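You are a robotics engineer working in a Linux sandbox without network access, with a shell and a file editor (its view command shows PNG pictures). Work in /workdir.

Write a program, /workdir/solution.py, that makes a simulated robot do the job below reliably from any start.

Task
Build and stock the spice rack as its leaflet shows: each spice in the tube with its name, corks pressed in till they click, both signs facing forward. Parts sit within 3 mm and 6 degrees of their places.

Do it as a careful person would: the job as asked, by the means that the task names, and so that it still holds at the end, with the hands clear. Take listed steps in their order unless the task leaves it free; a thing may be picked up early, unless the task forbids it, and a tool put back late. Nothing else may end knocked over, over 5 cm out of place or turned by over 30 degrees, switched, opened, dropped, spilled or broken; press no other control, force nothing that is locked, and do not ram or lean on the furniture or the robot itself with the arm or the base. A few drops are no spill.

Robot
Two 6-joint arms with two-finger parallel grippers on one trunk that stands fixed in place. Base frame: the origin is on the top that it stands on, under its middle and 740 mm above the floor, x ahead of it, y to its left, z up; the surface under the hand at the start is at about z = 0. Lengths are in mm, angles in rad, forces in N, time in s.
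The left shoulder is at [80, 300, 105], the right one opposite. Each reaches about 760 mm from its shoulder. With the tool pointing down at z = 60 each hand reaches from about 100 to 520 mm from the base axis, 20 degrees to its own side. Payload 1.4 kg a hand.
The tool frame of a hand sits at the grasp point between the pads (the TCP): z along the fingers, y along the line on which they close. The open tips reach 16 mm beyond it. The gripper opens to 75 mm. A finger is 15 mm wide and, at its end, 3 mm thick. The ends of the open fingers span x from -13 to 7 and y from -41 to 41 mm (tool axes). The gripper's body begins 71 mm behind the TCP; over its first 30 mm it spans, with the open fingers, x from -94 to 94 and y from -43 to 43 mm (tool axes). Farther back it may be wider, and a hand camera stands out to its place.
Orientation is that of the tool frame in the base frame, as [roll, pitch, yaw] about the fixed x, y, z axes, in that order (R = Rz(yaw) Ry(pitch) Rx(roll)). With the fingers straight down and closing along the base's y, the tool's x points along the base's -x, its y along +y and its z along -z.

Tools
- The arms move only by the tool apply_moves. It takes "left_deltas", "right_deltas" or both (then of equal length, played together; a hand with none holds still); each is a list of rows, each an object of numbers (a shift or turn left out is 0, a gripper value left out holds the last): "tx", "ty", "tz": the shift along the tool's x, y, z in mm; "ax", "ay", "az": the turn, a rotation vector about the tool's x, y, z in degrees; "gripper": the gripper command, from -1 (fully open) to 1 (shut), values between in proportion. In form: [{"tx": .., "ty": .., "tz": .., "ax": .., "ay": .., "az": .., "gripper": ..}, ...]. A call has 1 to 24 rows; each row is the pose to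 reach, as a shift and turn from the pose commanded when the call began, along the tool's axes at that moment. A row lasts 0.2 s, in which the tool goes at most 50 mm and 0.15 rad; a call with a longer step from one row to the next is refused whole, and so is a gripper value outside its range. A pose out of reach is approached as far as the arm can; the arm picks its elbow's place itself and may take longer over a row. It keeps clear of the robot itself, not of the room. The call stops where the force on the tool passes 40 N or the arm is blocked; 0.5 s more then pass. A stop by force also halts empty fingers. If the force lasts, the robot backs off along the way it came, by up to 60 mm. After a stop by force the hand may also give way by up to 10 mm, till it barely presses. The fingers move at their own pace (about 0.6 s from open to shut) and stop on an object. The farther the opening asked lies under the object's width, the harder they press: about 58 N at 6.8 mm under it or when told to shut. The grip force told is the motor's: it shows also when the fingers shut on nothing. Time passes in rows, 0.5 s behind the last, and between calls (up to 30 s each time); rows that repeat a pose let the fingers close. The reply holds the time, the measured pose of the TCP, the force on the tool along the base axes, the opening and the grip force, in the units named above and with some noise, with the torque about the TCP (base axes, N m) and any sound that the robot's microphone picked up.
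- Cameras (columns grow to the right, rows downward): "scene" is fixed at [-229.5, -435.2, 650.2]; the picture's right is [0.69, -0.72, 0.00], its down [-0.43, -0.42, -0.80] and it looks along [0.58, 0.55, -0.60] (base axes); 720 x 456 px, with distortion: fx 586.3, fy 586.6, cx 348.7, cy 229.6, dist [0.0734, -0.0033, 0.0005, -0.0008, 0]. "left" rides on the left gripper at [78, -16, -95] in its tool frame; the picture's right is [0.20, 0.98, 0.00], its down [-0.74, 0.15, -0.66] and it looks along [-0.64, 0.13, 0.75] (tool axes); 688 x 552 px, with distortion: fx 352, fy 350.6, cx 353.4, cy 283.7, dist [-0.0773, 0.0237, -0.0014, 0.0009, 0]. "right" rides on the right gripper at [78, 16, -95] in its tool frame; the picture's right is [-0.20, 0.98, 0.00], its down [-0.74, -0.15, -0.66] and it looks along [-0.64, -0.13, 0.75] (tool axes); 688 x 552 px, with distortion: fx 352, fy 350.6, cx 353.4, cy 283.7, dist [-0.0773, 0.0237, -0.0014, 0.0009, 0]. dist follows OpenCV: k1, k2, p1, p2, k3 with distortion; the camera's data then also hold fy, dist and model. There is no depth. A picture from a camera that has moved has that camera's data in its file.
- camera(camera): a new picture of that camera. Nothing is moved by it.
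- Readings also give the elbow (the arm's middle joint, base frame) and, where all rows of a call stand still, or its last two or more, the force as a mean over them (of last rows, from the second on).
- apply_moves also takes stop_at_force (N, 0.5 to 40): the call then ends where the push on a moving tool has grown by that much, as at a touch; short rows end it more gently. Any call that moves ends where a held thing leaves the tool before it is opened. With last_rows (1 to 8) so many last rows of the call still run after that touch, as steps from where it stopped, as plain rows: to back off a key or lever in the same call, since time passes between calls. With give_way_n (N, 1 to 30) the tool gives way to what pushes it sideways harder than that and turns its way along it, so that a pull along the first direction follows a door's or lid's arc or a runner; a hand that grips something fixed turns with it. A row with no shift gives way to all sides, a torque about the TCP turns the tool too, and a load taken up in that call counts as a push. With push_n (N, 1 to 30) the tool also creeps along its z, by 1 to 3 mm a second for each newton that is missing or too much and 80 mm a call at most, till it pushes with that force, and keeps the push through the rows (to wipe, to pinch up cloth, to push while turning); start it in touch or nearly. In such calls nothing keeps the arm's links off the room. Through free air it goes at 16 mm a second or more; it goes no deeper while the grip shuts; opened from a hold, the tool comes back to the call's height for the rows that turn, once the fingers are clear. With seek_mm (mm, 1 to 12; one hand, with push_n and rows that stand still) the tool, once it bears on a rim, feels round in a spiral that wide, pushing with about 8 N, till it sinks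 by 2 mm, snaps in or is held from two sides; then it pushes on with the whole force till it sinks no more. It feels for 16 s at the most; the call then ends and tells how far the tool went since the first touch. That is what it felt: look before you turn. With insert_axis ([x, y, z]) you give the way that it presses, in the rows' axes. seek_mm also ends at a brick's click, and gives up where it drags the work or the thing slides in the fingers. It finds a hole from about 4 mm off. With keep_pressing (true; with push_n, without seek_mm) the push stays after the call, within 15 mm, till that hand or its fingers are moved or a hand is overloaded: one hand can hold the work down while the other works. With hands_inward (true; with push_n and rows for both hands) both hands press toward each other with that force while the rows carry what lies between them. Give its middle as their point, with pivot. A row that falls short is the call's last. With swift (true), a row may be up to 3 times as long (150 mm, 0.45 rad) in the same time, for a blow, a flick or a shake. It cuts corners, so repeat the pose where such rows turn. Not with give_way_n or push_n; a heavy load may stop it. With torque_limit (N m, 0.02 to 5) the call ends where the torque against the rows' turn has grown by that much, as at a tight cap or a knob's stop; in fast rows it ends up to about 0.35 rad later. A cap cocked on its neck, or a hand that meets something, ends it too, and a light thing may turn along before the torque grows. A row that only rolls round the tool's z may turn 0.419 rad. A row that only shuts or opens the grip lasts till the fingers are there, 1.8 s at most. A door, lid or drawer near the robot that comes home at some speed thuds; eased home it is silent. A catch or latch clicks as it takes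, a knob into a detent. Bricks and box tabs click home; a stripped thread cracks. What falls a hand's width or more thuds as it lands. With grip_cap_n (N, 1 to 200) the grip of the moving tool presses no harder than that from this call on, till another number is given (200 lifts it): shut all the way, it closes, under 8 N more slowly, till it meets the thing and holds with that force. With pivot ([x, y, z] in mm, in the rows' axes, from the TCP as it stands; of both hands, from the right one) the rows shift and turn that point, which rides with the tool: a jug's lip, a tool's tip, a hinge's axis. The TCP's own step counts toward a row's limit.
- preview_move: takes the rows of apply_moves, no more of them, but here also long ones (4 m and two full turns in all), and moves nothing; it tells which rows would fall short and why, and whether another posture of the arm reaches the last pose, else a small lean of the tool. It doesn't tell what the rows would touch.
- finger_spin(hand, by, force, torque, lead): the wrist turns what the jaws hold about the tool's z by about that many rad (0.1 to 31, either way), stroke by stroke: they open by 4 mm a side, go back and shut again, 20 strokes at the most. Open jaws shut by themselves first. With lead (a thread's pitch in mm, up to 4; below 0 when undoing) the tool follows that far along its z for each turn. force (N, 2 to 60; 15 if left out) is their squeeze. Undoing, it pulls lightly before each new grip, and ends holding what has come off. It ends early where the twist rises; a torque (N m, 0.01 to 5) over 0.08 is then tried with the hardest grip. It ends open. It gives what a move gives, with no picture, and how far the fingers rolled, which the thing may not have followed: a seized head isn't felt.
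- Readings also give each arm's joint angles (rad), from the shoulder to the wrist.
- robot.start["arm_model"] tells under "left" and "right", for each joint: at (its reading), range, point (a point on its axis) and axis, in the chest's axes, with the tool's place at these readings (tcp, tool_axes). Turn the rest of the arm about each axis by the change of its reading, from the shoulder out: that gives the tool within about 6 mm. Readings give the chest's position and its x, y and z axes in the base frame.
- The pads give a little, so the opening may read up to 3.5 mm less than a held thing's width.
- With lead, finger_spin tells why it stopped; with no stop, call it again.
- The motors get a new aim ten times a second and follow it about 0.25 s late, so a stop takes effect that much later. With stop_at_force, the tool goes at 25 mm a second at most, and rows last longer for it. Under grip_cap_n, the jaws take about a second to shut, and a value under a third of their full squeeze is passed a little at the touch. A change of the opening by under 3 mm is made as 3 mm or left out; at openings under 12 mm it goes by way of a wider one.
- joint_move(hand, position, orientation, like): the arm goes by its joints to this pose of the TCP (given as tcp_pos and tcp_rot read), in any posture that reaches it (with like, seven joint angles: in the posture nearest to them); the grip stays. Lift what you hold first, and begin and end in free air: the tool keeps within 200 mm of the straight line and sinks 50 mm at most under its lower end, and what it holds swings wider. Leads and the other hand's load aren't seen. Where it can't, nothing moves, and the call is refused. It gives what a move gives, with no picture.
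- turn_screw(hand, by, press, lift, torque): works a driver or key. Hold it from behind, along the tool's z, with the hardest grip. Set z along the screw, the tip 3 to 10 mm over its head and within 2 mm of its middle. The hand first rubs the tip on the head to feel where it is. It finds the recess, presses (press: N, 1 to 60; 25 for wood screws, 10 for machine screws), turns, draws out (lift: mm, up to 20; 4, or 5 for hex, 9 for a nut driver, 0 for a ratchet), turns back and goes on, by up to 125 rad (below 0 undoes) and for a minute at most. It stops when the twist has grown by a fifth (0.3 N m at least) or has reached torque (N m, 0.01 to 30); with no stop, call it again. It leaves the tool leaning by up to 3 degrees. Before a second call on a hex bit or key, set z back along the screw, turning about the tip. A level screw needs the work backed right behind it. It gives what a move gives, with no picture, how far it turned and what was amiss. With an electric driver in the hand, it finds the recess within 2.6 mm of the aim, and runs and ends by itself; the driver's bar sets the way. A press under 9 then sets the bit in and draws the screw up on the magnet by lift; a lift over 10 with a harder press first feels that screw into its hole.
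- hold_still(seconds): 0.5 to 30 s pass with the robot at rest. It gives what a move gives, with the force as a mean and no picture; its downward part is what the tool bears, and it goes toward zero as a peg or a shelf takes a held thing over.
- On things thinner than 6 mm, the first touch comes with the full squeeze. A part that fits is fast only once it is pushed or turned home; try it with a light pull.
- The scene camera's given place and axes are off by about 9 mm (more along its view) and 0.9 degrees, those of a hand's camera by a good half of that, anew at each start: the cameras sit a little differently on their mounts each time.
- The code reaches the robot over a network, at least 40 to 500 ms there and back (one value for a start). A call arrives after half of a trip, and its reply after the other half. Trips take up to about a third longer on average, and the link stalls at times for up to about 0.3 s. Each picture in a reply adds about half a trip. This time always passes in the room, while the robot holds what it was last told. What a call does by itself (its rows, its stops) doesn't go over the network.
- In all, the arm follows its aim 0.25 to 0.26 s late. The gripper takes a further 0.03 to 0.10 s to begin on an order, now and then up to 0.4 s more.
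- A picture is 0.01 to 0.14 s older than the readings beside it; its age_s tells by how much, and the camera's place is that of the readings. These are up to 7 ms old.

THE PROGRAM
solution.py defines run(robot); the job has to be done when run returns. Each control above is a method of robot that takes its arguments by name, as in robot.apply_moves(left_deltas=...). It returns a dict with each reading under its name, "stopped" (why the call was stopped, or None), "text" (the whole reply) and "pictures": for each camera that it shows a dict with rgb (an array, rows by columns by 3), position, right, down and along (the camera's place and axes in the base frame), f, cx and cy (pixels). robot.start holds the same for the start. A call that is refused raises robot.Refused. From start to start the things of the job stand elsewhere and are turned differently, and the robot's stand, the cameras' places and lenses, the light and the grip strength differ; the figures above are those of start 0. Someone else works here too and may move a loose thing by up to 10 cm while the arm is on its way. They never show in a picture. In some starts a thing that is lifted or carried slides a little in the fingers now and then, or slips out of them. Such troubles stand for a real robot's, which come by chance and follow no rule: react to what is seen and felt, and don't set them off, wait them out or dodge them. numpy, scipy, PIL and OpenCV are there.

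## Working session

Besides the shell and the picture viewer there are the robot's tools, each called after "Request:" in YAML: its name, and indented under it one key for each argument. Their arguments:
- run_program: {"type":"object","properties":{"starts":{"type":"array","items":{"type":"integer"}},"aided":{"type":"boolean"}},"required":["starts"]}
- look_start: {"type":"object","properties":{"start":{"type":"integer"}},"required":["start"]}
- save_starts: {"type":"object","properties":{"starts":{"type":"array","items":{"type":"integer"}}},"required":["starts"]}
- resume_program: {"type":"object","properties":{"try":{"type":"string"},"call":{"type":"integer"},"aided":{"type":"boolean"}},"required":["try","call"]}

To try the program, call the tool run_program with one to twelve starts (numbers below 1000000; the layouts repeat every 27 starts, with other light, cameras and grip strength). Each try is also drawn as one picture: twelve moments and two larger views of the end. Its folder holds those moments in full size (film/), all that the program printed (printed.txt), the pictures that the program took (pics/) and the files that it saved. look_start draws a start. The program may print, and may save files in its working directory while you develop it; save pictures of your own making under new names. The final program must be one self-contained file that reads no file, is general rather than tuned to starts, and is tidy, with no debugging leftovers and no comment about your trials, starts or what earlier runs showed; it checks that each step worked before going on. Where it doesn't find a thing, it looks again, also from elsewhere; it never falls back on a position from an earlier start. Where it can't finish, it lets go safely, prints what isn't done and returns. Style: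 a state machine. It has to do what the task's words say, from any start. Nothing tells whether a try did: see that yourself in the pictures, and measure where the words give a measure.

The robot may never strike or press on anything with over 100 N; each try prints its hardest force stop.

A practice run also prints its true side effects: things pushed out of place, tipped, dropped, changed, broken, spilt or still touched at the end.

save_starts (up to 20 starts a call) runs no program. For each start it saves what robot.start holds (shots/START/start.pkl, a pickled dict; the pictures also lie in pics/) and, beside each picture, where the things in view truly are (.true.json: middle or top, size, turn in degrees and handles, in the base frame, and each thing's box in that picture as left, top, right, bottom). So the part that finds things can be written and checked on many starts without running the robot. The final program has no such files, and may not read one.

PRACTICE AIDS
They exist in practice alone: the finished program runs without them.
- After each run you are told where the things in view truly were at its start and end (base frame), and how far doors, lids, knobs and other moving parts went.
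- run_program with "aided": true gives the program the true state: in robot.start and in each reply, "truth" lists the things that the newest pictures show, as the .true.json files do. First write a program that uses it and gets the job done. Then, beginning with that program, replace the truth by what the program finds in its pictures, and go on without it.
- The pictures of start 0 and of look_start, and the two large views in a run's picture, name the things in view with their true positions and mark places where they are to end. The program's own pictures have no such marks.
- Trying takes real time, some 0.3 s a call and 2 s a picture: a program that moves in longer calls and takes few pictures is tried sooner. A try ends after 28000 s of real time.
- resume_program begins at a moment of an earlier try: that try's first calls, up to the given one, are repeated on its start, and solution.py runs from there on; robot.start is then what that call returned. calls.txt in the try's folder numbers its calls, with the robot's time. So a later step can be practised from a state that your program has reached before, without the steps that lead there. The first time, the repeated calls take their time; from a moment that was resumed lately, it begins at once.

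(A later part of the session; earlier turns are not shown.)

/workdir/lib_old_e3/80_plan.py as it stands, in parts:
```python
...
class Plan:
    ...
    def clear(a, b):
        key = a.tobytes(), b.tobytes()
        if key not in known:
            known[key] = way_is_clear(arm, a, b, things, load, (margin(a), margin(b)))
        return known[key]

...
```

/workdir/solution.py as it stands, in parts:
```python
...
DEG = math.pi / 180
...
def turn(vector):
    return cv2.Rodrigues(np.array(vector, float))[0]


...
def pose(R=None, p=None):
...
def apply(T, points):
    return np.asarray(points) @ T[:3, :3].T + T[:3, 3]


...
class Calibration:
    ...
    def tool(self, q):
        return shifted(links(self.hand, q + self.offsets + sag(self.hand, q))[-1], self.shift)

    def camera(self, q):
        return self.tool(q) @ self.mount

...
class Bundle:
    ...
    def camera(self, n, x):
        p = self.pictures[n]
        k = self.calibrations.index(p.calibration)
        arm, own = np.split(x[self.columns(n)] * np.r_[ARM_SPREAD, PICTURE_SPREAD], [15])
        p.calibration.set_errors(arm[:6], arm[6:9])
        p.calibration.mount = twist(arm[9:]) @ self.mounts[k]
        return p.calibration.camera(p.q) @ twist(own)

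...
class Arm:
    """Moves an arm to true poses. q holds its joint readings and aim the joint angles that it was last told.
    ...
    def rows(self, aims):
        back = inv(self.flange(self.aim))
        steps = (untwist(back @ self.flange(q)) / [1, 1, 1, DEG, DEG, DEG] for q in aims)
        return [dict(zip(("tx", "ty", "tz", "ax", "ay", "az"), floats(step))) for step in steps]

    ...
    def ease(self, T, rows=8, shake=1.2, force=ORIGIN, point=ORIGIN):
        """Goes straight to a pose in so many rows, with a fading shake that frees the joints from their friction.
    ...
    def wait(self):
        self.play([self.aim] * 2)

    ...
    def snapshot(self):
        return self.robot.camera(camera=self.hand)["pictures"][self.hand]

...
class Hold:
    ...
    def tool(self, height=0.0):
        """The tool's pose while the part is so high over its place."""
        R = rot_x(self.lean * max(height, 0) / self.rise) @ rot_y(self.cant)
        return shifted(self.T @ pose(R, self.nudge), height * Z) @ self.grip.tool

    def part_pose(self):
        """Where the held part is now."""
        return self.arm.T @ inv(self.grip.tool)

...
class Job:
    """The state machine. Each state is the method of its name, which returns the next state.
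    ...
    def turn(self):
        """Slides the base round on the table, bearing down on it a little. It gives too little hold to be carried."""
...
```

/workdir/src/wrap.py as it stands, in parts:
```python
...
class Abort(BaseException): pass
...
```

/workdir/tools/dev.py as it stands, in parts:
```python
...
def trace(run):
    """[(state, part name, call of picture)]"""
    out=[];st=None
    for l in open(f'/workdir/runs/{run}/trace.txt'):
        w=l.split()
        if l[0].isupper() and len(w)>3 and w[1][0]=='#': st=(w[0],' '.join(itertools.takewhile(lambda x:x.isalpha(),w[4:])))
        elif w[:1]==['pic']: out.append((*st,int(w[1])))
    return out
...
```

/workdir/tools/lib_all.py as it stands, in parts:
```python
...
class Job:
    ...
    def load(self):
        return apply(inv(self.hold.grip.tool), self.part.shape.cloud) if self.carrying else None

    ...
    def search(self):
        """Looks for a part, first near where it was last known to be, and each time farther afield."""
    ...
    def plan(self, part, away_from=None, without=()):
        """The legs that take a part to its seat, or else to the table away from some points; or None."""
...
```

```bash
cd /workdir && sed -n 1,149p lib/30_shapes.py | sed -n 85,149p; grep -n -A45 "^REACH.*lemongrass" runs/031_start*/trace.txt | head -70 | cut -c1-170; V=1 python tools/sp2.py 028 030 031 | tail -45
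```

```text
        self.round = solids[0].round

    def blocks(self, eye, points, margin):
        return np.any([s.blocks(eye, points, margin) for s in self.solids], 0)

    def hides(self, eye, points):
        return np.any([s.blocks(eye, points, 0.3) for s in self.screens], 0)

    def distance(self, points):
        return np.min([s.distance(points) for s in self.solids], 0)

    def outline(self, eye):
        """The edge samples that can be seen from the eye."""
        rows = [self.edges]
        for s in self.solids[:1] if self.round else ():
            turn_away = math.acos(min(1.0, s.half[0] / max(norm(eye[:2]), 1e-6)))
            for a in math.atan2(eye[1], eye[0]) + np.array([-turn_away, turn_away]):
                p = s.centre + s.half[0] * np.array([math.cos(a), math.sin(a), 0])
                rows.append(line(p - s.half[2] * Z, p + s.half[2] * Z, 3.0))
        rows = np.vstack(rows)
        return rows[~self.blocks(eye, rows[:, :3], -0.25)]


MORTISE_X = 90.0
SOCKET_X = (-52.0, 0.0, 52.0)
SLOT_Y = 35.0
BAND = (36.5, 58.3)
HEADLINE_Z = 127.6

BASE = Shape([box(216, 92, 0, 22)],
             [rectangle(0, 0, 22, 216, 92, 6, 6), rectangle(0, 0, 0, 216, 92, 6, 10)]
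             + [rectangle(x, 0, 22, 13, 31, 1, 3) for x in (-MORTISE_X, MORTISE_X)]
             + [circle(x, 0, 22, 14.5) for x in SOCKET_X]
             + [line((-half, y + side, 22), (half, y + side, 22), 6)
                for half, y in ((49, SLOT_Y), (29, -SLOT_Y)) for side in (-1.8, 1.8)])
RAIL = Shape([box(216, 48, 0, 12)],
             [rectangle(0, 0, 12, 216, 48, 6, 6), rectangle(0, 0, 0, 216, 48, 6, 10)]
             + [rectangle(x, 0, 12, 13, 31, 1, 3) for x in (-MORTISE_X, MORTISE_X)]
             + [circle(x, 0, 12, 15) for x in SOCKET_X])
UPRIGHT = Shape([box(12, 46, 11, 59), box(11.6, 30, 0, 70)],
                [posts(12, 46, 12, 58, 3), posts(12, 30, 60, 69, 3), posts(12, 30, 2, 10, 3), rectangle(0, 0, 70, 11, 29, 1, 2.5),
                 rectangle(0, 0, 1, 11, 29, 1, 2.5), rectangle(0, 0, 11, 12, 46, 0, 3)]
                + [line((-6, y, 59), (6, y, 59), 2.5) for y in (-23, 23)]
                + [line((x, 16 * s, 59), (x, 23 * s, 59), 2.5) for x in (-6, 6) for s in (-1, 1)])
TUBE = Shape([cylinder(28, 1.5, 105), cylinder(24, 0, 1.5)],
             [circle(0, 0, z, 14.1, 1.5) for z in BAND] + [circle(0, 0, z, 14) for z in (1.5, 105)] + [circle(0, 0, 105.3, 12)],
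             [circle(0, 0, z, 14.1) for z in (39.5, 41.5, 53.5, 55.5)], [cylinder(28, *BAND)])
CORK = Shape([cylinder(29.8, 10.5, 23.4), cylinder(20, 0, 10.5), cylinder(26.6, 23.4, 25)],
             [circle(0, 0, z, radius, 1.7) for z, radius in ((25, 13.55), (23.4, 15), (10.5, 14.7), (0, 10))],
             [circle(0, 0, z, 15) for z in (15, 20)] + [circle(0, 0, 25, 8)])
BARK, STALK, PODS = (Shape([cylinder(2 * radius, 0, length)],
                           [circle(0, 0, z, radius, 2) for z in (0, length)] + [circle(0, 0, z, 5.8, 2) for z in ties],
                           [circle(0, 0, z, radius) for z in (28, 34, 40, 46, 52, 72, 77)])
                     for radius, length, ties in ((6, 80, ()), (6, 84, ()), (5.3, 84, (18.5, 21.5, 60.5, 63.5))))
HEADER = Shape([box(100, 3, 0, 170)],
               [posts(100, 3, 0, 170, 6), rectangle(0, 0, 0, 100, 3), rectangle(0, 0, 170, 100, 3, 0, 2.5),
                line((-50, -1.5, HEADLINE_Z), (50, -1.5, HEADLINE_Z), 2)])
HEADER_HALO = Shape([box(108, 12, 40, 174)])
PRICE = Shape([box(60, 3, 0, 36)], [posts(60, 3, 0, 36, 2.5)] + [rectangle(0, 0, z, 60, 3, 0, 3) for z in (0, 36)])
CARD_STAND = Shape([box(120, 180, 0, 18), box(106, 16, 18, 40, y=69)],
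                   [rectangle(0, 0, 18, 120, 180, 9, 5), rectangle(0, 0, 0, 120, 180, 9, 8)])
FILLING_STAND = Shape([box(112, 250, 0, 18)],
                      [rectangle(0, 0, 18, 112, 250, 9, 6), rectangle(0, 0, 0, 112, 250, 9, 10)]
                      + [circle(-30, y, 18, 14.5) for y in (-90, 0, 90)])

runs/031_start137/trace.txt:258:REACH #338 t1076 r914 lemongrass [246.8 350.4   5. ]
runs/031_start137/trace.txt-259-   pic 341
runs/031_start137/trace.txt-260-    spot         sup 0.77 n  67 [0.8 2.1 0.9 0.2 0.3 0. ] w2.5
runs/031_start137/trace.txt-261-GRASP #341 t1083 r917 lemongrass
runs/031_start137/trace.txt-262-   pic 345
runs/031_start137/trace.txt-263-    spot         sup 0.79 n  67 [ 0.8 -0.   0.   0.   0.1  0. ] w1.5
runs/031_start137/trace.txt-264-   gap 10.5
runs/031_start137/trace.txt-265-   pic 349
runs/031_start137/trace.txt-266-    look_at_grip sup 0.89 n  57 [ 0.3  0.2  0.   0.1  0.1 -0.1] w2.5
runs/031_start137/trace.txt-267-CARRY #349 t1097 r923 lemongrass
runs/031_start137/trace.txt-268-AIM #350 t1103 r926 lemongrass 0
runs/031_start137/trace.txt-269-   pic 351
runs/031_start137/trace.txt-270-    look_at_grip sup 0.80 n  56 [-0.   0.1 -0.   0.1 -0.2 -0. ] w2.5
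runs/031_start137/trace.txt-271-    locate_holder sup 0.81 n 168 [-0.7 -0.6 -0.3  0.  -0.1 -0. ] w2.5
runs/031_start137/trace.txt-272-    tube_sway    sup 0.71 n  66 [ 0.1  0.1  0.  -0.5  0.3  0. ] w0.5
runs/031_start137/trace.txt-273-   sway [ 1.1 -0.4  0. ]
runs/031_start137/trace.txt-274-   pic 355
runs/031_start137/trace.txt-275-    look_at_grip sup 0.79 n  56 [ 0.3  0.1 -0.2  0.  -0.1 -0. ] w2.5
runs/031_start137/trace.txt-276-    locate_holder sup 0.82 n 176 [-0.1 -0.  -0.1 -0.  -0.1  0. ] w2.5
runs/031_start137/trace.txt-277-    tube_sway    sup 0.66 n  66 [ 0.1  0.1  0.  -0.5  0.3  0. ] w0.5
runs/031_start137/trace.txt-278-   sway [ 1.1 -0.4  0. ]
runs/031_start137/trace.txt-279-   sink 54.0 True [-1.4  0.5 54.7 -0.   0.1  0.1] [0. 0.]
runs/031_start137/trace.txt-280-   sink 0 True [-1.2  0.3  0.6 -0.1  0.   0.1] [0. 0.]
runs/031_start137/trace.txt-281-   pic 366
runs/031_start137/trace.txt-282-    look_at_grip sup 0.65 n  28 [-1.3  0.  -0.5 -0.   0.1  0. ] w2.5
runs/031_start137/trace.txt-283-    locate_holder sup 0.76 n 241 [ 0.4  0.3  0.1 -0.1 -0.   0.1] w2.5
runs/031_start137/trace.txt-284-    tube_sway    sup 0.59 n  70 [ 0.1 -0.2  0.  -0.4  0.2  0. ] w0.5
runs/031_start137/trace.txt-285-   sway [ 0.6 -0.3  0. ]
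runs/031_start137/trace.txt-286-   pressed [-0.4  0.2  1.3 -0.  -0.1  0.1]
runs/031_start137/trace.txt-287-RELEASE #366 t1177 r962 lemongrass
runs/031_start137/trace.txt-288-CHECK #368 t1181 r964 lemongrass
runs/031_start137/trace.txt-289-   pic 369
runs/031_start137/trace.txt-290-    locate_holder sup 0.78 n 249 [ 0.2  0.6  0.  -0.1 -0.   0. ] w2.5
runs/031_start137/trace.txt-291-    judge:lemongrass sup 0.65 n  30 [-0.  -1.1 -0.2  1.1 -1.6  0. ] w3
runs/031_start137/trace.txt-292-   plan cork of the red tube l35(3.2,0.4) cpu94
runs/031_start137/trace.txt-293-REACH #369 t1181 r968 cork of the red tube [ 357.2 -183.6    1.5]
runs/031_start137/trace.txt-294-   pic 372
runs/031_start137/trace.txt-295-    spot         sup 0.39 n 144 [10.4  1.3  5.  -0.  -0.   0. ] w5
runs/031_start137/trace.txt-296-  TROUBLE the cork of the red tube isn't where it was
runs/031_start137/trace.txt-297-RECOVER #372 t1193 r980 cork of the red tube
runs/031_start137/trace.txt-298-SEARCH #372 t1193 r980 cork of the red tube
runs/031_start137/trace.txt-299-   sightings cork of the red tube 59@356,-183,1(-28,-72)
runs/031_start137/trace.txt-300-   plan cork of the blue tube l35(0.2,0.3) cpu107
runs/031_start137/trace.txt-301-REACH #390 t1237 r1009 cork of the blue tube [ 136.6 -159.     2. ]
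runs/031_start137/trace.txt-302-   pic 395
runs/031_start137/trace.txt-303-    spot         sup 0.79 n 144 [ 1.6 -3.2  3.7  0.   0.3  0. ] w2.5
--
runs/031_start139/trace.txt:264:REACH #336 t1065 r903 lemongrass [249.4 281.7   4.4]
runs/031_start139/trace.txt-265-   pic 339
runs/031_start139/trace.txt-266-    spot         sup 0.79 n  65 [ 0.2  1.7 -0.1  0.2  0.2  0. ] w2.5
runs/031_start139/trace.txt-267-GRASP #339 t1072 r906 lemongrass
runs/031_start139/trace.txt-268-   pic 343
runs/031_start139/trace.txt-269-    spot         sup 0.81 n  65 [0.6 0.5 0.2 0.1 0.1 0. ] w1.5
runs/031_start139/trace.txt-270-   gap 10.4
runs/031_start139/trace.txt-271-   pic 348
runs/031_start139/trace.txt-272-    look_at_grip sup 0.89 n  55 [-0.4  0.2 -0.1  0.2 -0.1 -0.1] w2.5
runs/031_start139/trace.txt-273-CARRY #348 t1093 r914 lemongrass
runs/031_start139/trace.txt-274-AIM #349 t1099 r917 lemongrass 0
runs/031_start139/trace.txt-275-   pic 350
runs/031_start139/trace.txt-276-    look_at_grip sup 0.79 n  54 [-0.  -0.1 -0.1 -0.1 -0.1  0. ] w2.5
runs/031_start139/trace.txt-277-    locate_holder sup 0.72 n 128 [ 0.4 -0.6 -0.4  0.  -0.  -0. ] w2.5
runs/031_start139/trace.txt-278-    tube_sway    sup 0.65 n  66 [-0.   0.1  0.  -0.4 -0.1  0. ] w0.5
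runs/031_start139/trace.txt-279-   sway [0.8 0.3 0. ]
runs/031_start139/trace.txt-280-   pic 352
runs/031_start139/trace.txt-281-    look_at_grip sup 0.77 n  54 [ 0.1 -0.  -0.1 -0.1 -0.1  0. ] w2.5
runs/031_start139/trace.txt-282-    locate_holder sup 0.71 n 138 [ 0.8 -0.2 -0.1 -0.  -0.   0. ] w2.5
runs/031_start139/trace.txt-283-    tube_sway    sup 0.60 n  67 [ 0.   0.1  0.  -0.4 -0.1  0. ] w0.5
runs/031_start139/trace.txt-284-   sway [0.8 0.3 0. ]
runs/031_start139/trace.txt-285-   sink 54.0 True [-0.9  0.1 54.   0.1  0.2  0.1] [0. 0.]
runs/031_start139/trace.txt-286-   sink 0 True [-0.2  0.7  0.8  0.1  0.1 -0.1] [0. 0.]
028_start100 | c 1,-1/0 1,-1/1 2,-4/0 | v -1,-1/1 1,-2/1 1,1/0 | l -2,-2/1 -2,-1/1 -4,1/0
028_start102 | c -1,-1/0 0,0/0 -0,1/0 | v -1,0/1 -1,1/1 -1,1/0 | l -3,-3/1 -3,0/1 -3,0/0
028_start103 | c -2,-1/0 1,0/0 1,0/0 | v -3,-1/1 -0,1/1 4,4/0 | l -3,-2/0 -3,0/1 -3,-1/0
028_start105 | c -1,-0/0 -1,1/0 -1,2/0 | v -1,0/1 1,1/1 1,1/0 | l -2,0/1 -3,1/1 -2,1/0
028_start106 | c -1,-0/0 1,-1/0 1,-1/0 | v -2,-1/1 0,0/1 -1,1/0 | l -3,-2/1 -2,-0/1 -2,0/0
028_start112 | c -1,-1/1 -1,-0/0 -1,-0/0 | v 1,-1/1 1,-1/1 1,1/0 | l -2,-2/0 -2,-0/1 -1,-3/0
028_start117 | c -2,0/0 -1,0/0 -2,0/0 | v -0,1/0 -2,1/0 -2,1/0 | l -2,0/1 -3,-0/1 -3,-0/0
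028_start124 | c -1,-2/0 -0,-1/0 -0,-1/0 | v -2,-2/0 -1,-2/0 -0,-1/0 | l -3,-3/0 -2,-2/0 -3,-2/0
028_start84 | c 0,1/0 0,1/0 1,0/0 | v -1,0/1 -1,-1/1 -2,-1/0 | l -3,-1/1 -1,0/1 -1,1/0
028_start94 | c -1,-2/0 -1,-0/0 1,2/0 | v -3,-1/1 -2,-0/1 0,0/0 | l -2,-2/1 -2,1/1 -2,1/0
028_start95 | c -1,-1/0 -0,-2/0 -0,-1/0 | v -2,-1/1 -2,-1/1 -2,-1/0 | l -3,-2/0 -2,-2/0 -2,-2/0
028_start98 | c -0,-1/0 1,1/1 2,-0/0 | v 1,-0/1 3,-1/1 3,-1/0 | l -2,-2/1 0,-3/1 0,-3/0
030_start125 | c -1,-1/0 0,1/1 -0,0/0 | v -3,1/1 -2,1/2 -0,2/0 | l -2,-1/1 -2,-1/1 -2,-1/0
030_start127 | c -1,0/1 -2,0/1 -2,1/0 | v -1,-0/0 -1,-1/0 -1,-0/0 | l -3,1/1 -3,1/1 -3,1/0
030_start128 | c -2,0/0 -1,-1/0 -1,-1/0 | v -2,-1/0 -2,-2/1 -2,-3/0 | l -3,-2/0 -2,-2/0 -2,-2/0
030_start130 | c -1,-2/0 -1,-1/0 -1,-1/0 | v -2,-2/1 -0,-1/1 -0,-1/0 | l -3,0/0 -2,-2/1 -3,-2/0
030_start132 | c -0,-2/1 0,-1/0 0,-1/0 | v -2,-3/1 -2,-1/1 -2,-1/0 | l -2,0/1 -2,1/1 -2,0/0
030_start134 | c 0,-2/1 1,0/1 1,1/0 | v -0,-1/1 1,-1/1 1,-1/0 | l -2,0/1 -1,1/1 -0,1/0
030_start135 | c 0,-2/1 3,-1/1 3,-1/0 | v -0,2/1 2,-1/1 2,-1/0 | l -3,-2/1 -1,-0/1 -1,-0/0
030_start136 | c -0,-1/0 1,0/0 1,0/0 | v -3,-1/0 -2,0/0 -2,0/0 | l -2,-1/0 -0,1/0 -0,1/0
030_start138 | c -1,1/1 -0,-0/1 -0,-0/0 | v -1,-1/1 -0,-1/0 -0,-1/0 | l -4,-1/1 -3,-1/0 -3,-1/0
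030_start141 | c -4,-0/1 -1,1/0 -1,1/0 | v -1,0/0 0,0/1 0,0/0 | l -4,-1/0 -2,-0/0 -2,-0/0
030_start148 | c -1,-2/1 -1,1/0 -2,0/0 | v 0,-2/0 -1,-1/0 -1,-1/0 | l -2,-2/1 -1,1/1 -1,1/0
030_start149 | c -2,0/0 0,1/0 -1,1/0 | v -3,-1/0 -1,-1/0 -1,-1/0 | l -3,-2/0 -2,1/0 -2,1/0
031_start137 | c -0,-1/0 -1,-1/0 -1,-1/0 | v -1,-0/1 -1,-1/1 0,-1/0 | l -4,-3/1 -4,-0/1 -4,-0/0
031_start139 | c 1,-0/1 1,1/0 2,2/0 | v -0,-1/1 -2,-0/0 -1,0/0 | l -2,-1/0 -2,1/1 -2,1/0
031_start140 | c -1,-1/1 1,-1/1 1,-1/0 | v -3,-0/0 -3,-0/0 -4,-1/0 | l -4,0/1 -2,-2/1 -2,-2/0
031_start142 | c -1,-1/0 -1,1/0 0,1/0 | v -1,-1/1 -1,-1/1 -0,-1/0 | l -3,-0/1 -0,-1/1 -1,-1/0
031_start143 | c -0,-2/0 -1,-1/0 -1,0/0 | v -1,-2/1 -2,1/1 -2,-0/0 | l -2,-1/1 -4,-2/1 -4,-1/0
031_start145 | c -1,-1/0 -0,-2/1 -1,-2/0 | v -3,-1/1 -2,-1/0 -2,-1/0 | l -3,-2/0 -3,0/0 -3,0/1
031_start146 | c -1,0/0 0,0/0 0,0/0 | v 0,-1/0 -1,1/0 -1,1/0 | l -4,-2/0 -3,-1/1 -3,0/0
031_start147 | c -1,-2/0 -2,-1/1 -4,-0/0 | v -2,-0/1 -2,-1/1 -2,-3/0 | l -4,-1/1 -2,1/0 -2,1/0
031_start150 | c -1,-1/0 0,-1/0 0,-1/0 | v 0,-2/1 0,0/1 -1,1/0 | l -1,-2/1 -1,-1/1 -1,0/0
031_start153 | c -3,-0/0 -1,-1/0 -1,-1/0 | v -5,-1/1 -3,-0/0 -4,-1/0 | l -4,-1/2 -3,-1/2 -3,-1/0
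031_start154 | c 0,-1/0 -0,-0/0 -0,-0/0 | v -1,-2/1 -2,-1/1 -2,-1/0 | l -3,-3/1 -2,1/1 -3,0/0
031_start181 | c -0,-0/0 -0,2/1 -0,2/0 | v -1,1/1 0,1/1 1,1/0 | l -3,-1/1 -3,0/1 -3,0/0
cinnamon 36 mean [ -0.8  -0.8 157.8   0.3  -0.1  -0.1  99.1   0.3  -0.2  -0.   54.    0. ] 
   sd [1.  0.8 0.9 0.4 1.  0.9 1.  0.5 1.3 1.2 0.  0. ] drop [-0.1  0.1] [0.7 0.8] >3: 0.08
vanilla 36 mean [ -1.4  -0.7 160.8   0.7  -0.8  -0.4  98.    0.7  -0.7  -0.3  56.    0. ] 
   sd [1.3 1.  1.2 0.4 1.3 0.9 1.  0.5 1.6 1.3 0.  0. ] drop [0.2 0.1] [0.9 0.9] >3: 0.14
lemongrass 36 mean [ -2.7  -1.1 161.5   0.7  -2.   -0.3  98.4   0.8  -2.2  -0.2  56.    0. ] 
   sd [0.8 1.  1.  0.5 1.  1.  1.4 0.5 1.  1.2 0.  0.2] drop [-0.1  0. ] [0.7 0.7] >3: 0.28
```

```bash
cd /workdir && cat > /tmp/t1.py <<'E'
import pickle,glob,sys,re,os
import numpy as np
N={'cinnamon':('long cinnamon bark',-52),'vanilla':('vanilla pod bundle',0),'lemongrass':('lemongrass stalk',52)}
S={k:[] for k in N}
for run in sorted(sum((glob.glob(f'runs/{a}_start*') for a in sys.argv[1:]),[])):
    st=None;P={k:[] for k in N};plan={}
    for l in open(run+'/trace.txt'):
        w=l.split()
        if w[:1]==['plan'] and w[1] in N: plan[w[1]]=w[2]
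        if l[0].isupper() and len(w)>4 and w[1][0]=='#': st=(w[0],w[4])
        if w[:1]==['pic'] and st and st[1] in N and st[0] in('GRASP','AIM'): P[st[1]].append((st[0],int(w[1])))
    o=run[5:]
    for k,v in P.items():
        r=[]
        for s,pic in v:
            d=pickle.load(open(f'{run}/pd/{pic:03d}.pkl','rb'));tr=d['truth'] or []
            s=[t for t in tr if t['name']==N[k][0]]
            r.append(s[0]['tilt'] if s else np.nan)
        if len(r)==5: S[k].append(r)
        o+=' | %s %s '%(k[0],plan[k][:4])+' '.join('%.0f'%x for x in r)
    print(o)
print(s)
for k,v in S.items(): print(k,np.nanmean(v,0).round(2))
E
python /tmp/t1.py 028 030 031
```

```text
028_start100 | c l20( 0 0 1 0 1 | v l20( 0 0 1 1 1 | l l20( 0 0 1 1 1
028_start102 | c l20( 0 0 0 0 0 | v l21( 0 0 1 1 1 | l l21( 0 0 0 1 1
028_start103 | c l20( 0 0 0 0 0 | v l20( 0 1 1 1 1 | l l20( 0 0 0 0 1
028_start105 | c l20( 0 0 0 0 0 | v l21( 0 1 0 1 1 | l l20( 0 0 1 1 1
028_start106 | c l20( 0 0 1 0 0 | v l20( 0 0 0 1 1 | l l20( 0 0 0 1 1
028_start112 | c l20( 0 0 1 1 0 | v l20( 0 0 1 1 1 | l l27( 0 0 0 0 1
028_start117 | c l20( 0 0 0 0 0 | v l20( 0 1 0 0 0 | l l20( 0 0 0 1 1
028_start124 | c l20( 0 0 1 0 0 | v l20( 0 1 1 0 0 | l l20( 0 0 1 0 0
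028_start84 | c l21( 0 0 1 0 0 | v l20( 0 0 1 1 1 | l l20( 0 0 2 1 1
028_start94 | c l20( 0 0 1 0 0 | v l20( 0 0 0 1 1 | l l20( 0 0 0 1 1
028_start95 | c l20( 0 0 1 0 0 | v l20( 0 0 0 1 1 | l l20( 0 0 0 0 0
028_start98 | c l20( 0 1 0 0 1 | v l20( 0 0 1 1 1 | l l20( 0 0 1 1 1
030_start125 | c l20( 0 1 1 0 1 | v l20( 0 1 1 1 2 | l l20( 0 0 1 1 1
030_start127 | c l27( 0 1 0 1 1 | v l20( 0 0 0 0 0 | l l20( 0 0 0 1 1
030_start128 | c l20( 0 0 1 0 0 | v l20( 0 1 1 0 1 | l l20( 0 0 0 0 0
030_start130 | c l20( 0 1 0 0 0 | v l20( 0 0 0 1 1 | l l20( 0 0 0 0 1
030_start132 | c l21( 0 0 1 1 0 | v l21( 0 0 1 1 1 | l l21( 0 0 0 1 1
030_start134 | c l20( 0 0 0 1 1 | v l20( 0 0 1 1 1 | l l20( 0 0 1 1 1
030_start135 | c l20( 0 1 1 1 1 | v l21( 0 0 1 1 1 | l l28( 0 0 1 1 1
030_start136 | c l21( 0 0 1 0 0 | v l20( 0 1 0 0 0 | l l20( 0 0 0 0 0
030_start138 | c l20( 0 0 1 1 1 | v l20( 0 0 1 1 0 | l l20( 0 1 2 1 0
030_start141 | c l20( 0 0 0 1 0 | v l20( 0 0 1 0 1 | l l20( 0 1 1 0 0
030_start148 | c l21( 0 1 1 1 0 | v l21( 0 0 0 0 0 | l l21( 0 0 1 1 1
030_start149 | c l20( 0 1 0 0 0 | v l20( 0 1 0 0 0 | l l20( 0 0 1 0 0
031_start137 | c l20( 0 0 1 0 0 | v l20( 0 0 0 1 1 | l l20( 0 0 1 1 1
031_start139 | c l20( 0 0 0 1 0 | v l20( 0 1 1 1 0 | l l27( 0 0 0 0 1
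031_start140 | c l20( 0 0 0 1 1 | v l20( 0 0 1 0 0 | l l20( 0 1 1 1 1
031_start142 | c l20( 0 0 1 0 0 | v l21( 0 0 1 1 1 | l l21( 0 0 0 1 1
031_start143 | c l21( 0 0 1 0 0 | v l21( 0 0 1 1 1 | l l21( 0 1 0 1 1
031_start145 | c l20( 0 0 1 0 1 | v l21( 0 0 1 1 0 | l l21( 0 0 1 0 0
031_start146 | c l20( 0 1 1 0 0 | v l20( 0 1 1 0 0 | l l20( 0 0 0 0 1
031_start147 | c l20( 0 0 2 0 1 | v l21( 0 0 1 1 1 | l l21( 0 0 0 1 0
031_start150 | c l20( 0 0 0 0 0 | v l20( 0 1 1 1 1 | l l21( 0 0 0 1 1
031_start153 | c l20( 0 1 1 0 0 | v l20( 0 1 1 1 0 | l l18( 0 2 1 2 2
031_start154 | c l20( 0 0 0 0 0 | v l20( 0 0 1 1 1 | l l20( 0 0 1 1 1
031_start181 | c l20( 0 0 1 0 1 | v l20( 0 0 1 1 1 | l l20( 0 0 1 1 1
[{'name': 'lemongrass stalk', 'centre': [364.0, 32.0, 98.0], 'size': [12.0, 12.0, 84.0], 'yaw': -148.0, 'tilt': 1, 'foot_top_z': [55.0, 140.0]}]
cinnamon [0.   0.25 0.64 0.28 0.31]
vanilla [0.   0.33 0.69 0.72 0.69]
lemongrass [0.   0.17 0.56 0.69 0.78]
```

```bash
cd /workdir && cat > /tmp/t2.py <<'E'
import pickle,glob,sys,re,os
import numpy as np
np.set_printoptions(precision=2,suppress=True,linewidth=200)
N={'cinnamon':('long cinnamon bark',-52),'vanilla':('vanilla pod bundle',0),'lemongrass':('lemongrass stalk',52)}
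S={k:[] for k in N}
def vec(l): return np.array(re.search(r'\[(.*?)\]',l)[1].split(),float)
for run in sorted(sum((glob.glob(f'runs/{a}_start*') for a in sys.argv[1:]),[])):
    st=None;P={k:dict(spot=[],grip=[],rack=[],sink=[],sway=[],pic=[]) for k in N}
    for l in open(run+'/trace.txt'):
        w=l.split()
        if l[0].isupper() and len(w)>4 and w[1][0]=='#':
            st=(w[0],w[4])
            if w[0]=='REACH' and w[4] in N: P[w[4]]['at']=vec(l)
        if st and st[1] in N and st[0]!='CHECK':
            d=P[st[1]]
            if w[0]=='spot': d['spot'].append(vec(l))
            if w[0]=='look_at_grip': d['grip'].append(vec(l))
            if w[0]=='locate_holder': d['rack'].append(vec(l))
            if w[0]=='pressed': d['sink'].append(vec(l))
            if w[0]=='pic': d['pic'].append(int(w[1]))
    for k,d in P.items():
        if len(d['spot'])!=2 or len(d['grip'])!=4: continue
        a=d['at'][:2]-[80,300];a/=np.hypot(*a);n=np.array([-a[1],a[0]])
        s=np.sum(d['spot'],0)[3:5];g=np.sum(d['grip'][:3],0)
        tr=pickle.load(open(f"{run}/pd/{d['pic'][-1]:03d}.pkl",'rb'))['truth'] or []
        t=[t['tilt'] for t in tr if t['name']==N[k][0]]
        S[k].append([s@a,s@n,*g,*d['rack'][1][3:5],*d['sink'][0][3:5],t[0] if t else np.nan])
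print('spot: about ahead, about left | grip xyz rxyz | rack | sink | tilt')
for k,v in S.items():
    v=np.array(v);print(k,len(v));print(np.nanmean(v,0));print(np.nanstd(v,0))
E
python /tmp/t2.py 028 030 031;  python /tmp/t2.py 032 033
```

```text
spot: about ahead, about left | grip xyz rxyz | rack | sink | tilt
cinnamon 36
[ 0.08  0.02 -0.26  0.14  0.03 -0.09  0.13  0.03 -0.01  0.12 -0.03  0.07  0.31]
[0.32 0.05 0.44 0.27 0.43 0.14 0.19 0.05 0.11 0.13 0.27 0.6  0.46]
vanilla 36
[ 0.03  0.03 -0.29  0.32 -0.52  0.02 -0.06 -0.01 -0.03  0.14  0.14  0.16  0.69]
[0.54 0.13 0.7  0.32 0.43 0.25 0.29 0.1  0.11 0.18 0.58 0.75 0.52]
lemongrass 36
[ 0.34  0.16  0.11  0.31 -0.21 -0.09 -0.28  0.02 -0.04  0.12  0.07  0.08  0.78]
[0.27 0.12 1.12 0.21 0.57 0.15 0.39 0.05 0.1  0.2  0.12 0.56 0.48]
spot: about ahead, about left | grip xyz rxyz | rack | sink | tilt
cinnamon 20
[ 0.06  0.04 -0.15  0.11  0.05 -0.08  0.06  0.01 -0.01  0.11  0.01 -0.02   nan]
[0.29 0.07 0.47 0.22 0.5  0.1  0.25 0.05 0.14 0.12 0.16 0.14  nan]
vanilla 20
[ 0.01  0.03 -0.31  0.29 -0.39  0.   -0.07  0.01 -0.04  0.13  0.14  0.23   nan]
[0.54 0.16 0.51 0.31 0.4  0.26 0.23 0.1  0.12 0.16 0.45 0.92  nan]
lemongrass 20
[ 0.34  0.15  0.03  0.34 -0.22 -0.07 -0.2   0.03 -0.04  0.1   0.13 -0.11   nan]
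[0.29 0.11 0.35 0.17 0.29 0.12 0.17 0.08 0.09 0.17 0.17 0.17  nan]/tmp/t2.py:30: RuntimeWarning: Mean of empty slice
  v=np.array(v);print(k,len(v));print(np.nanmean(v,0));print(np.nanstd(v,0))
numpy/lib/_nanfunctions_impl.py:2015: RuntimeWarning: Degrees of freedom <= 0 for slice.
  var = nanvar(a, axis=axis, dtype=dtype, out=out, ddof=ddof,
```

```bash
cd /workdir && cat src/drop.py | head -60; cat tools/build.sh; cat lib/50_calibrate.py
```

```text
def HOOK(job):
    job.wake();job.survey();B=job.bench;rng=np.random.default_rng(int(os.getcwd().split('start')[1]));rows=[]
    TN={'cinnamon':'long cinnamon bark','vanilla':'vanilla pod bundle','lemongrass':'lemongrass stalk'}
    def true(part):
        job.arm.snapshot();t=[t for t in ST['truth'] if t['name']==TN[part.name]]
        return (np.array(t[0]['centre']),t[0]['tilt']) if t else (None,None)
    n=0
    for part in B.step(5)[::-1]:
        try:
            if part.T is None or not job.begin(part,()): continue
            if not stands_upright(job.legs[0].place.T): continue
            job.reach();job.grasp();job.carry();arm,hold=job.arm,job.hold
            arm.settle(hold.tool(12),hold.foot(),1.0);job.sink(-15,6);arm.ease(arm.T,8,0.6);hold.T=shifted(hold.T,hold.height()*Z)
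            while n<45:
                n+=1;h=rng.choice([16,26,34,42,42,50])+rng.uniform(-2,2);tilt=rng.choice([0,0,0,1.5]);a=rng.uniform(0,6.28)
                P=shifted(pose(turn(tilt*DEG*np.array([math.cos(a),math.sin(a),0]))@hold.T[:3,:3],hold.T[:3,3]),h*Z)@hold.grip.tool
                arm.ease(P,8);c0,t0=true(part)
                arm.open_to(34);arm.wait();c1,t1=true(part)
                if c0 is None: break
                rows.append((part.name,h,tilt,c0,t0,c1,t1));pickle.dump(rows,open('drops.pkl','wb'))
                if c1 is None or t1>5: break
                hold.T=shifted(hold.T,(c1-c0)*[1,1,0])
                T=B.spot(arm.picture(),part,hold.T,(1.5,4))
                if T is not None: hold.T=shifted(hold.T,(T-hold.T)[:3,3]*[1,1,0])
                arm.ease(hold.tool(),8);arm.shut(200)
                if not hold.grip.fits(arm.gap): break
                hold.grip=hold.grip.as_taken(inv(hold.T)@arm.T)
            arm.open_to(34);job.carrying=False;part.T=hold.T;arm.slide(shifted(arm.T,50*Z))
        except Trouble as e: print(part.name,e);break
    print(len(rows),'drops');raise SystemExit
#!/bin/bash
cd /workdir; cat lib/*.py > tools/lib_all.py
[ "$1" = sol ] && cp tools/lib_all.py solution.py
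[ "$1" = dev ] && cat tools/lib_all.py src/wrap.py $2 > solution.py
true

# ---------------------------------------------------------------------------------------------
# Self-calibration
# ---------------------------------------------------------------------------------------------

MOUNT_SPREAD = np.array([4, 4, 6, 0.5 * DEG, 0.5 * DEG, 0.5 * DEG])
ARM_SPREAD = np.r_[np.array([1, 1, 1, 3, 3, 3]) * DEG, 2.5, 2.5, 2.5, 0.4, 0.3, 0.6, np.full(3, 0.3 * DEG)]
PICTURE_SPREAD = np.array([0.35, 0.35, 0.35, 0.1 * DEG, 0.1 * DEG, 0.1 * DEG])


def fit_mount(calibration, pictures):
    """Finds where a camera sits on its hand, from the outline of the fingers. Returns the fit's support."""
    def to_camera(x):
        return inv(calibration.told_mount @ twist(x * MOUNT_SPREAD))

    views = [(p, finger_outline(p.hand, p.gap), to_camera) for p in pictures]
    fit = fit_edges(views, search_edges(views, 6, (14, 14, 8, 8, 4, 4)), (8, 6, 4, 3, 2, 2))
    calibration.mount = inv(to_camera(fit.x))
    return fit.support


def feature_tracks(pictures):
    """Features seen in three or more pictures, as rows of picture number, track number and ray."""
    sift = cv2.SIFT_create(1400, contrastThreshold=0.02, enable_precise_upscale=True)
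    features = []
    for p in pictures:
        mask = cv2.erode(p.clear_mask().astype(np.uint8), np.ones((9, 9), np.uint8))
        keys, looks = sift.detectAndCompute(cv2.cvtColor(p.rgb, cv2.COLOR_RGB2GRAY), mask)
        if len(keys) < 20:
            features.append(None)
        else:
            features.append((p.rays([k.pt for k in keys]), np.sqrt(looks / looks.sum(1, keepdims=True))))
    track_of = {}
    for (i, a), (j, b) in itertools.combinations([f for f in enumerate(features) if f[1] is not None], 2):
        likeness = a[1] @ b[1].T
        first = likeness.argmax(1)
        top = np.sqrt(np.maximum(2 + 2 * np.partition(-likeness, 1, axis=1)[:, :2], 0))
        m = np.flatnonzero((top[:, 0] < 0.75 * top[:, 1]) & (likeness.argmax(0)[first] == np.arange(len(first))))
        m = m[rays_meet(pictures[i].T, a[0][m], pictures[j].T, b[0][first[m]])]
        if len(m) < 12:
            continue
        _, good = cv2.findEssentialMat(a[0][m], b[0][first[m]], np.eye(3), cv2.RANSAC, 0.999, 0.003, 300)
        if good is None or good.sum() < 10:
            continue
        for k in m[good[:, 0] > 0]:
            one, other = track_of.setdefault((i, k), {i: k}), track_of.setdefault((j, first[k]), {j: first[k]})
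            if not one.keys() & other.keys():
                one.update(other)
                track_of.update({key: one for key in other.items()})
    tracks = [t for t in {id(t): t for t in track_of.values()}.values() if len(t) >= 3]
    return np.array([(i, n, *features[i][0][k]) for n, t in enumerate(tracks) for i, k in t.items()]).reshape(-1, 4)


def world_rays(R, rays):
    return unit((R @ np.c_[rays, np.ones(len(rays))][:, :, None])[:, :, 0])


def rays_meet(A, a, B, b):
    """Which pairs of rays could meet, given how roughly the uncalibrated cameras are known."""
    u, v, base = world_rays(A[:3, :3], a), world_rays(B[:3, :3], b), unit(B[:3, 3] - A[:3, 3])
    return (np.abs(np.cross(u, v) @ base) < 0.25) & ((u - v) @ base > -0.2)


class Bundle:
    """Fits the arms' joint offsets, the cameras' poses and the features' places together."""

    def __init__(self, pictures):
        self.pictures = pictures
        self.calibrations = list({p.hand: p.calibration for p in pictures}.values())
        self.mounts = [c.mount for c in self.calibrations]
        self.x = np.zeros(15 * len(self.calibrations) + 6 * len(pictures))
        rows = feature_tracks(pictures)
        self.seen_in, self.track, self.ray = rows[:, 0].astype(int), rows[:, 1].astype(int), rows[:, 2:]
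        self.points = None
        self.miss = np.zeros(0)
        self.on_table = np.zeros(self.track.max() + 1, bool)

    def camera(self, n, x):
        p = self.pictures[n]
        k = self.calibrations.index(p.calibration)
        arm, own = np.split(x[self.columns(n)] * np.r_[ARM_SPREAD, PICTURE_SPREAD], [15])
        p.calibration.set_errors(arm[:6], arm[6:9])
        p.calibration.mount = twist(arm[9:]) @ self.mounts[k]
        return p.calibration.camera(p.q) @ twist(own)

    def columns(self, n):
        k = self.calibrations.index(self.pictures[n].calibration)
        return np.r_[15 * k + np.arange(15), 15 * len(self.calibrations) + 6 * n + np.arange(6)]

    def linearise(self):
        """Brings the pictures' poses up to date, and returns their slopes with respect to x."""
        G = np.zeros((len(self.pictures), 6, len(self.x)))
        for n, p in enumerate(self.pictures):
            moved = [self.camera(n, self.x + 1e-3 * (np.arange(len(self.x)) == k)) for k in self.columns(n)]
            p.T = self.camera(n, self.x)
            G[n][:, self.columns(n)] = np.array([untwist(inv(p.T) @ T) for T in moved]).T / 1e-3
        return G.reshape(-1, len(self.x))

    def triangulate(self, Ts, weight):
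        d = world_rays(Ts[:, :3, :3], self.ray)
        M = (np.eye(3) - d[:, :, None] * d[:, None, :]) * weight[:, None, None]
        A, b = np.zeros((self.track.max() + 1, 3, 3)), np.zeros((self.track.max() + 1, 3, 1))
        np.add.at(A, self.track, M)
        np.add.at(b, self.track, M @ Ts[:, :3, 3:])
        return np.linalg.solve(A + 1e-9 * np.eye(3), b)[:, :, 0]

    def feature_terms(self, tolerance, afresh):
        """The features' normal equations in the cameras' poses, and how to move the features after a step."""
        Ts = np.array([p.T for p in self.pictures])[self.seen_in]
        if afresh:
            self.points = self.triangulate(Ts, np.ones(len(Ts)))
        c = ((self.points[self.track] - Ts[:, :3, 3])[:, None] @ Ts[:, :3, :3])[:, 0]
        depth, focal = np.maximum(c[:, 2:], 20), self.pictures[0].focal[0]
        r = (c[:, :2] / depth - self.ray) * focal
        self.miss = norm(r) + 1e3 * (c[:, 2] < 60)
        w = (1 / (tolerance ** 2 + self.miss ** 2) * (c[:, 2] > 60))[:, None, None]
        P = np.concatenate([np.tile(np.eye(2), (len(c), 1, 1)), -(c[:, :2] / depth)[:, :, None]], 2) * (focal / depth)[:, None]
        Jp, Jc = P @ Ts[:, :3, :3].transpose(0, 2, 1), np.concatenate([-P, P @ cross_matrix(c)], 2)
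        wp, wc = (Jp * w).transpose(0, 2, 1), (Jc * w).transpose(0, 2, 1)
        n, m = len(self.pictures), len(self.points)
        V, U, W = np.zeros((m, 3, 3)), np.zeros((n, 6, 6)), np.zeros((m, n, 6, 3))
        gp, gc = np.zeros((m, 3, 1)), np.zeros((n, 6, 1))
        np.add.at(V, self.track, wp @ Jp)
        np.add.at(gp, self.track, wp @ r[:, :, None])
        np.add.at(U, self.seen_in, wc @ Jc)
        np.add.at(gc, self.seen_in, wc @ r[:, :, None])
        V[:, 2, 2] += self.on_table * 4.0
        gp[:, 2, 0] += self.on_table * 4.0 * self.points[:, 2]
        W[self.track, self.seen_in] = wc @ Jp
        W, self.point_cov = W.reshape(m, 6 * n, 3), np.linalg.inv(V + 1e-6 * np.eye(3))
        WV = W @ self.point_cov
        H = -np.tensordot(WV, W, ((0, 2), (0, 2)))
        H.reshape(n, 6, n, 6)[np.arange(n), :, np.arange(n)] += U
        return H, gc.ravel() - (WV @ gp).sum(0)[:, 0], lambda step: -(self.point_cov @ gp)[:, :, 0] - step @ WV

    def level_terms(self, part, reach):
        """The normal equations from the edges of a part that lies on the table, and how to move it after a step."""
        size = 6 * len(self.pictures)
        H, g = np.diag(np.r_[np.zeros(size), 0.01, 0.01, 100]), np.zeros(size + 3)
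        for n, p in enumerate(self.pictures):
            edges = visible_edges(p, part.shape, part.T, ())
            if len(edges) < 60:
                continue
            miss, weight, J = edge_terms(p, edges, lambda x: inv(p.T @ twist(x[:6])) @ slid(part.T, x[6:]), np.zeros(9), reach)
            w = 0.7 * weight / (1 + (miss / (0.35 * reach)) ** 2) ** 2
            at = np.r_[6 * n + np.arange(6), size + np.arange(3)]
            H[np.ix_(at, at)] += (J.T * w) @ J
            g[at] -= J.T @ (w * miss)
        K = np.linalg.solve(H[size:, size:], np.c_[H[size:, :size], g[size:]])
        return H[:size, :size] - H[:size, size:] @ K[:, :-1], g[:size] - H[:size, size:] @ K[:, -1], K

    def solve(self, tolerances, flat_parts=()):
        for tolerance in tolerances:
            G = self.linearise()
            H, g, point_step = self.feature_terms(tolerance, tolerance > 4)
            levels = [self.level_terms(part, min(8, 3 * tolerance)) for part in flat_parts]
            H, g = H + sum(terms[0] for terms in levels), g + sum(terms[1] for terms in levels)
            step = -np.linalg.solve(G.T @ H @ G + np.eye(len(self.x)), G.T @ g + self.x)
            self.x += step
            self.points += point_step(G @ step)
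            for part, (_, _, K) in zip(flat_parts, levels):
                part.T = slid(part.T, -K @ np.r_[G @ step, 1])
        self.linearise()
        for p in self.pictures:
            p.clear = None

    def sure(self):
        """Which features have a well-known place."""
        return (np.bincount(self.track, self.miss < 1.0) >= 3) & (np.trace(self.point_cov, axis1=1, axis2=2) < 25)

    def mark_table(self):
        """Marks the features that lie on the table top, so that it sets the level from then on."""
        low = np.flatnonzero(self.sure() & (np.abs(self.points[:, 2]) < 12) & (norm(self.points[:, :2]) < 900))
        plane = best_plane(self.points[low], Z, 3 * DEG, 1.0)
        if plane is not None:
            over = self.points[low] @ plane[:3] - plane[3]
            if np.sum(np.abs(over) < 1.5) > 50 + 4 * np.sum(over < -2.5):
                self.on_table[low[np.abs(over) < 1.5]] = True


def best_plane(points, normal, spread, tolerance):
    """The plane with about that normal that most of the points lie on, as its normal and its offset."""
    if len(points) < 20:
        return None
    a, b, c = points[np.random.default_rng(0).integers(len(points), size=(3, 1500))]
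    n = unit(np.cross(b - a, c - a))
    n *= np.sign(n @ normal)[:, None]
    near = (np.abs(points @ n.T - (a * n).sum(1)) < tolerance) & (n @ normal > math.cos(spread))
    on = points[near[:, near.sum(0).argmax()]]
    if len(on) < 20:
        return None
    n = np.linalg.svd(on - on.mean(0), full_matrices=False)[2][2]
    return np.r_[n, on.mean(0) @ n] * np.sign(n @ normal)
```

```bash
cd /workdir && cat > src/tilt.py <<'E'
TN={'cinnamon':'long cinnamon bark','vanilla':'vanilla pod bundle','lemongrass':'lemongrass stalk'}
OUT=[];LAST={}
_note=Arm.note
def note(arm,reply):
    if reply.get('truth') is not None: LAST['truth']=reply['truth']
    return _note(arm,reply)
Arm.note=note
def tru(name):
    t=[t for t in LAST.get('truth',[]) if t['name']==TN[name]]
    return t[0] if t else None
def scan(job,tag,n=22):
    arm,hold,part=job.arm,job.hold,job.part
    rng=np.random.default_rng(len(OUT));T0=arm.calibration.tool(arm.aim-arm.bias);c=apply(hold.part_pose(),45*Z);rows=[]
    arm.wait();rows.append((arm.T,arm.q,tru(part.name)))
    for k in range(n):
        a=k*2.4;r=[0.5,1.5,0.7,1.7,1.2][k%5]*DEG
        R=turn(r*np.array([math.cos(a),math.sin(a),0]))
        arm.ease(pose(R@T0[:3,:3],c+R@(T0[:3,3]-c)),4,0.6);rows.append((arm.T,arm.q,tru(part.name)))
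    arm.ease(T0)
    OUT.append(dict(tag=tag,name=part.name,rows=rows,T=hold.T,grips=list(GR),base=job.bench.base.T,cam=arm.calibration.camera(arm.q)));pickle.dump(OUT,open('tilt.pkl','wb'))
GR=[]
_lag=Job.look_at_grip
def look_at_grip(job):
    if job.part.kind.drop and not GR: GR.append(job.hold.grip.tool)
    p=_lag(job)
    if job.part.kind.drop: GR.append(job.hold.grip.tool)
    return p
Job.look_at_grip=look_at_grip
_take=Job.take
def take(job):
    GR.clear();s=_take(job)
    if job.part.kind.drop: job.arm.ease(job.hold.tool(job.hold.rise));job.arm.snapshot();scan(job,'pick')
    return s
Job.take=take
_release=Job.release
def release(job):
    if job.part.kind.drop and job.part.put_in:
        scan(job,'place');job.arm.wait();a=tru(job.part.name);T=job.arm.T
        s=_release(job);job.arm.snapshot();LAST['truth']=ST['truth']
        OUT.append(dict(tag='drop',name=job.part.name,a=a,b=tru(job.part.name),T=T,base=[t for t in LAST['truth'] if t['name']=='rack base']));pickle.dump(OUT,open('tilt.pkl','wb'))
        return s
    return _release(job)
Job.release=release
_reach=Job.reach
def reach(job):
    if job.part.step>5 and job.away_from is None: raise Abort('spices done')
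    return _reach(job)
Job.reach=reach
E
tools/build.sh dev src/tilt.py; python -c "import ast;ast.parse(open('solution.py').read())"
```

```text
(no output)
```

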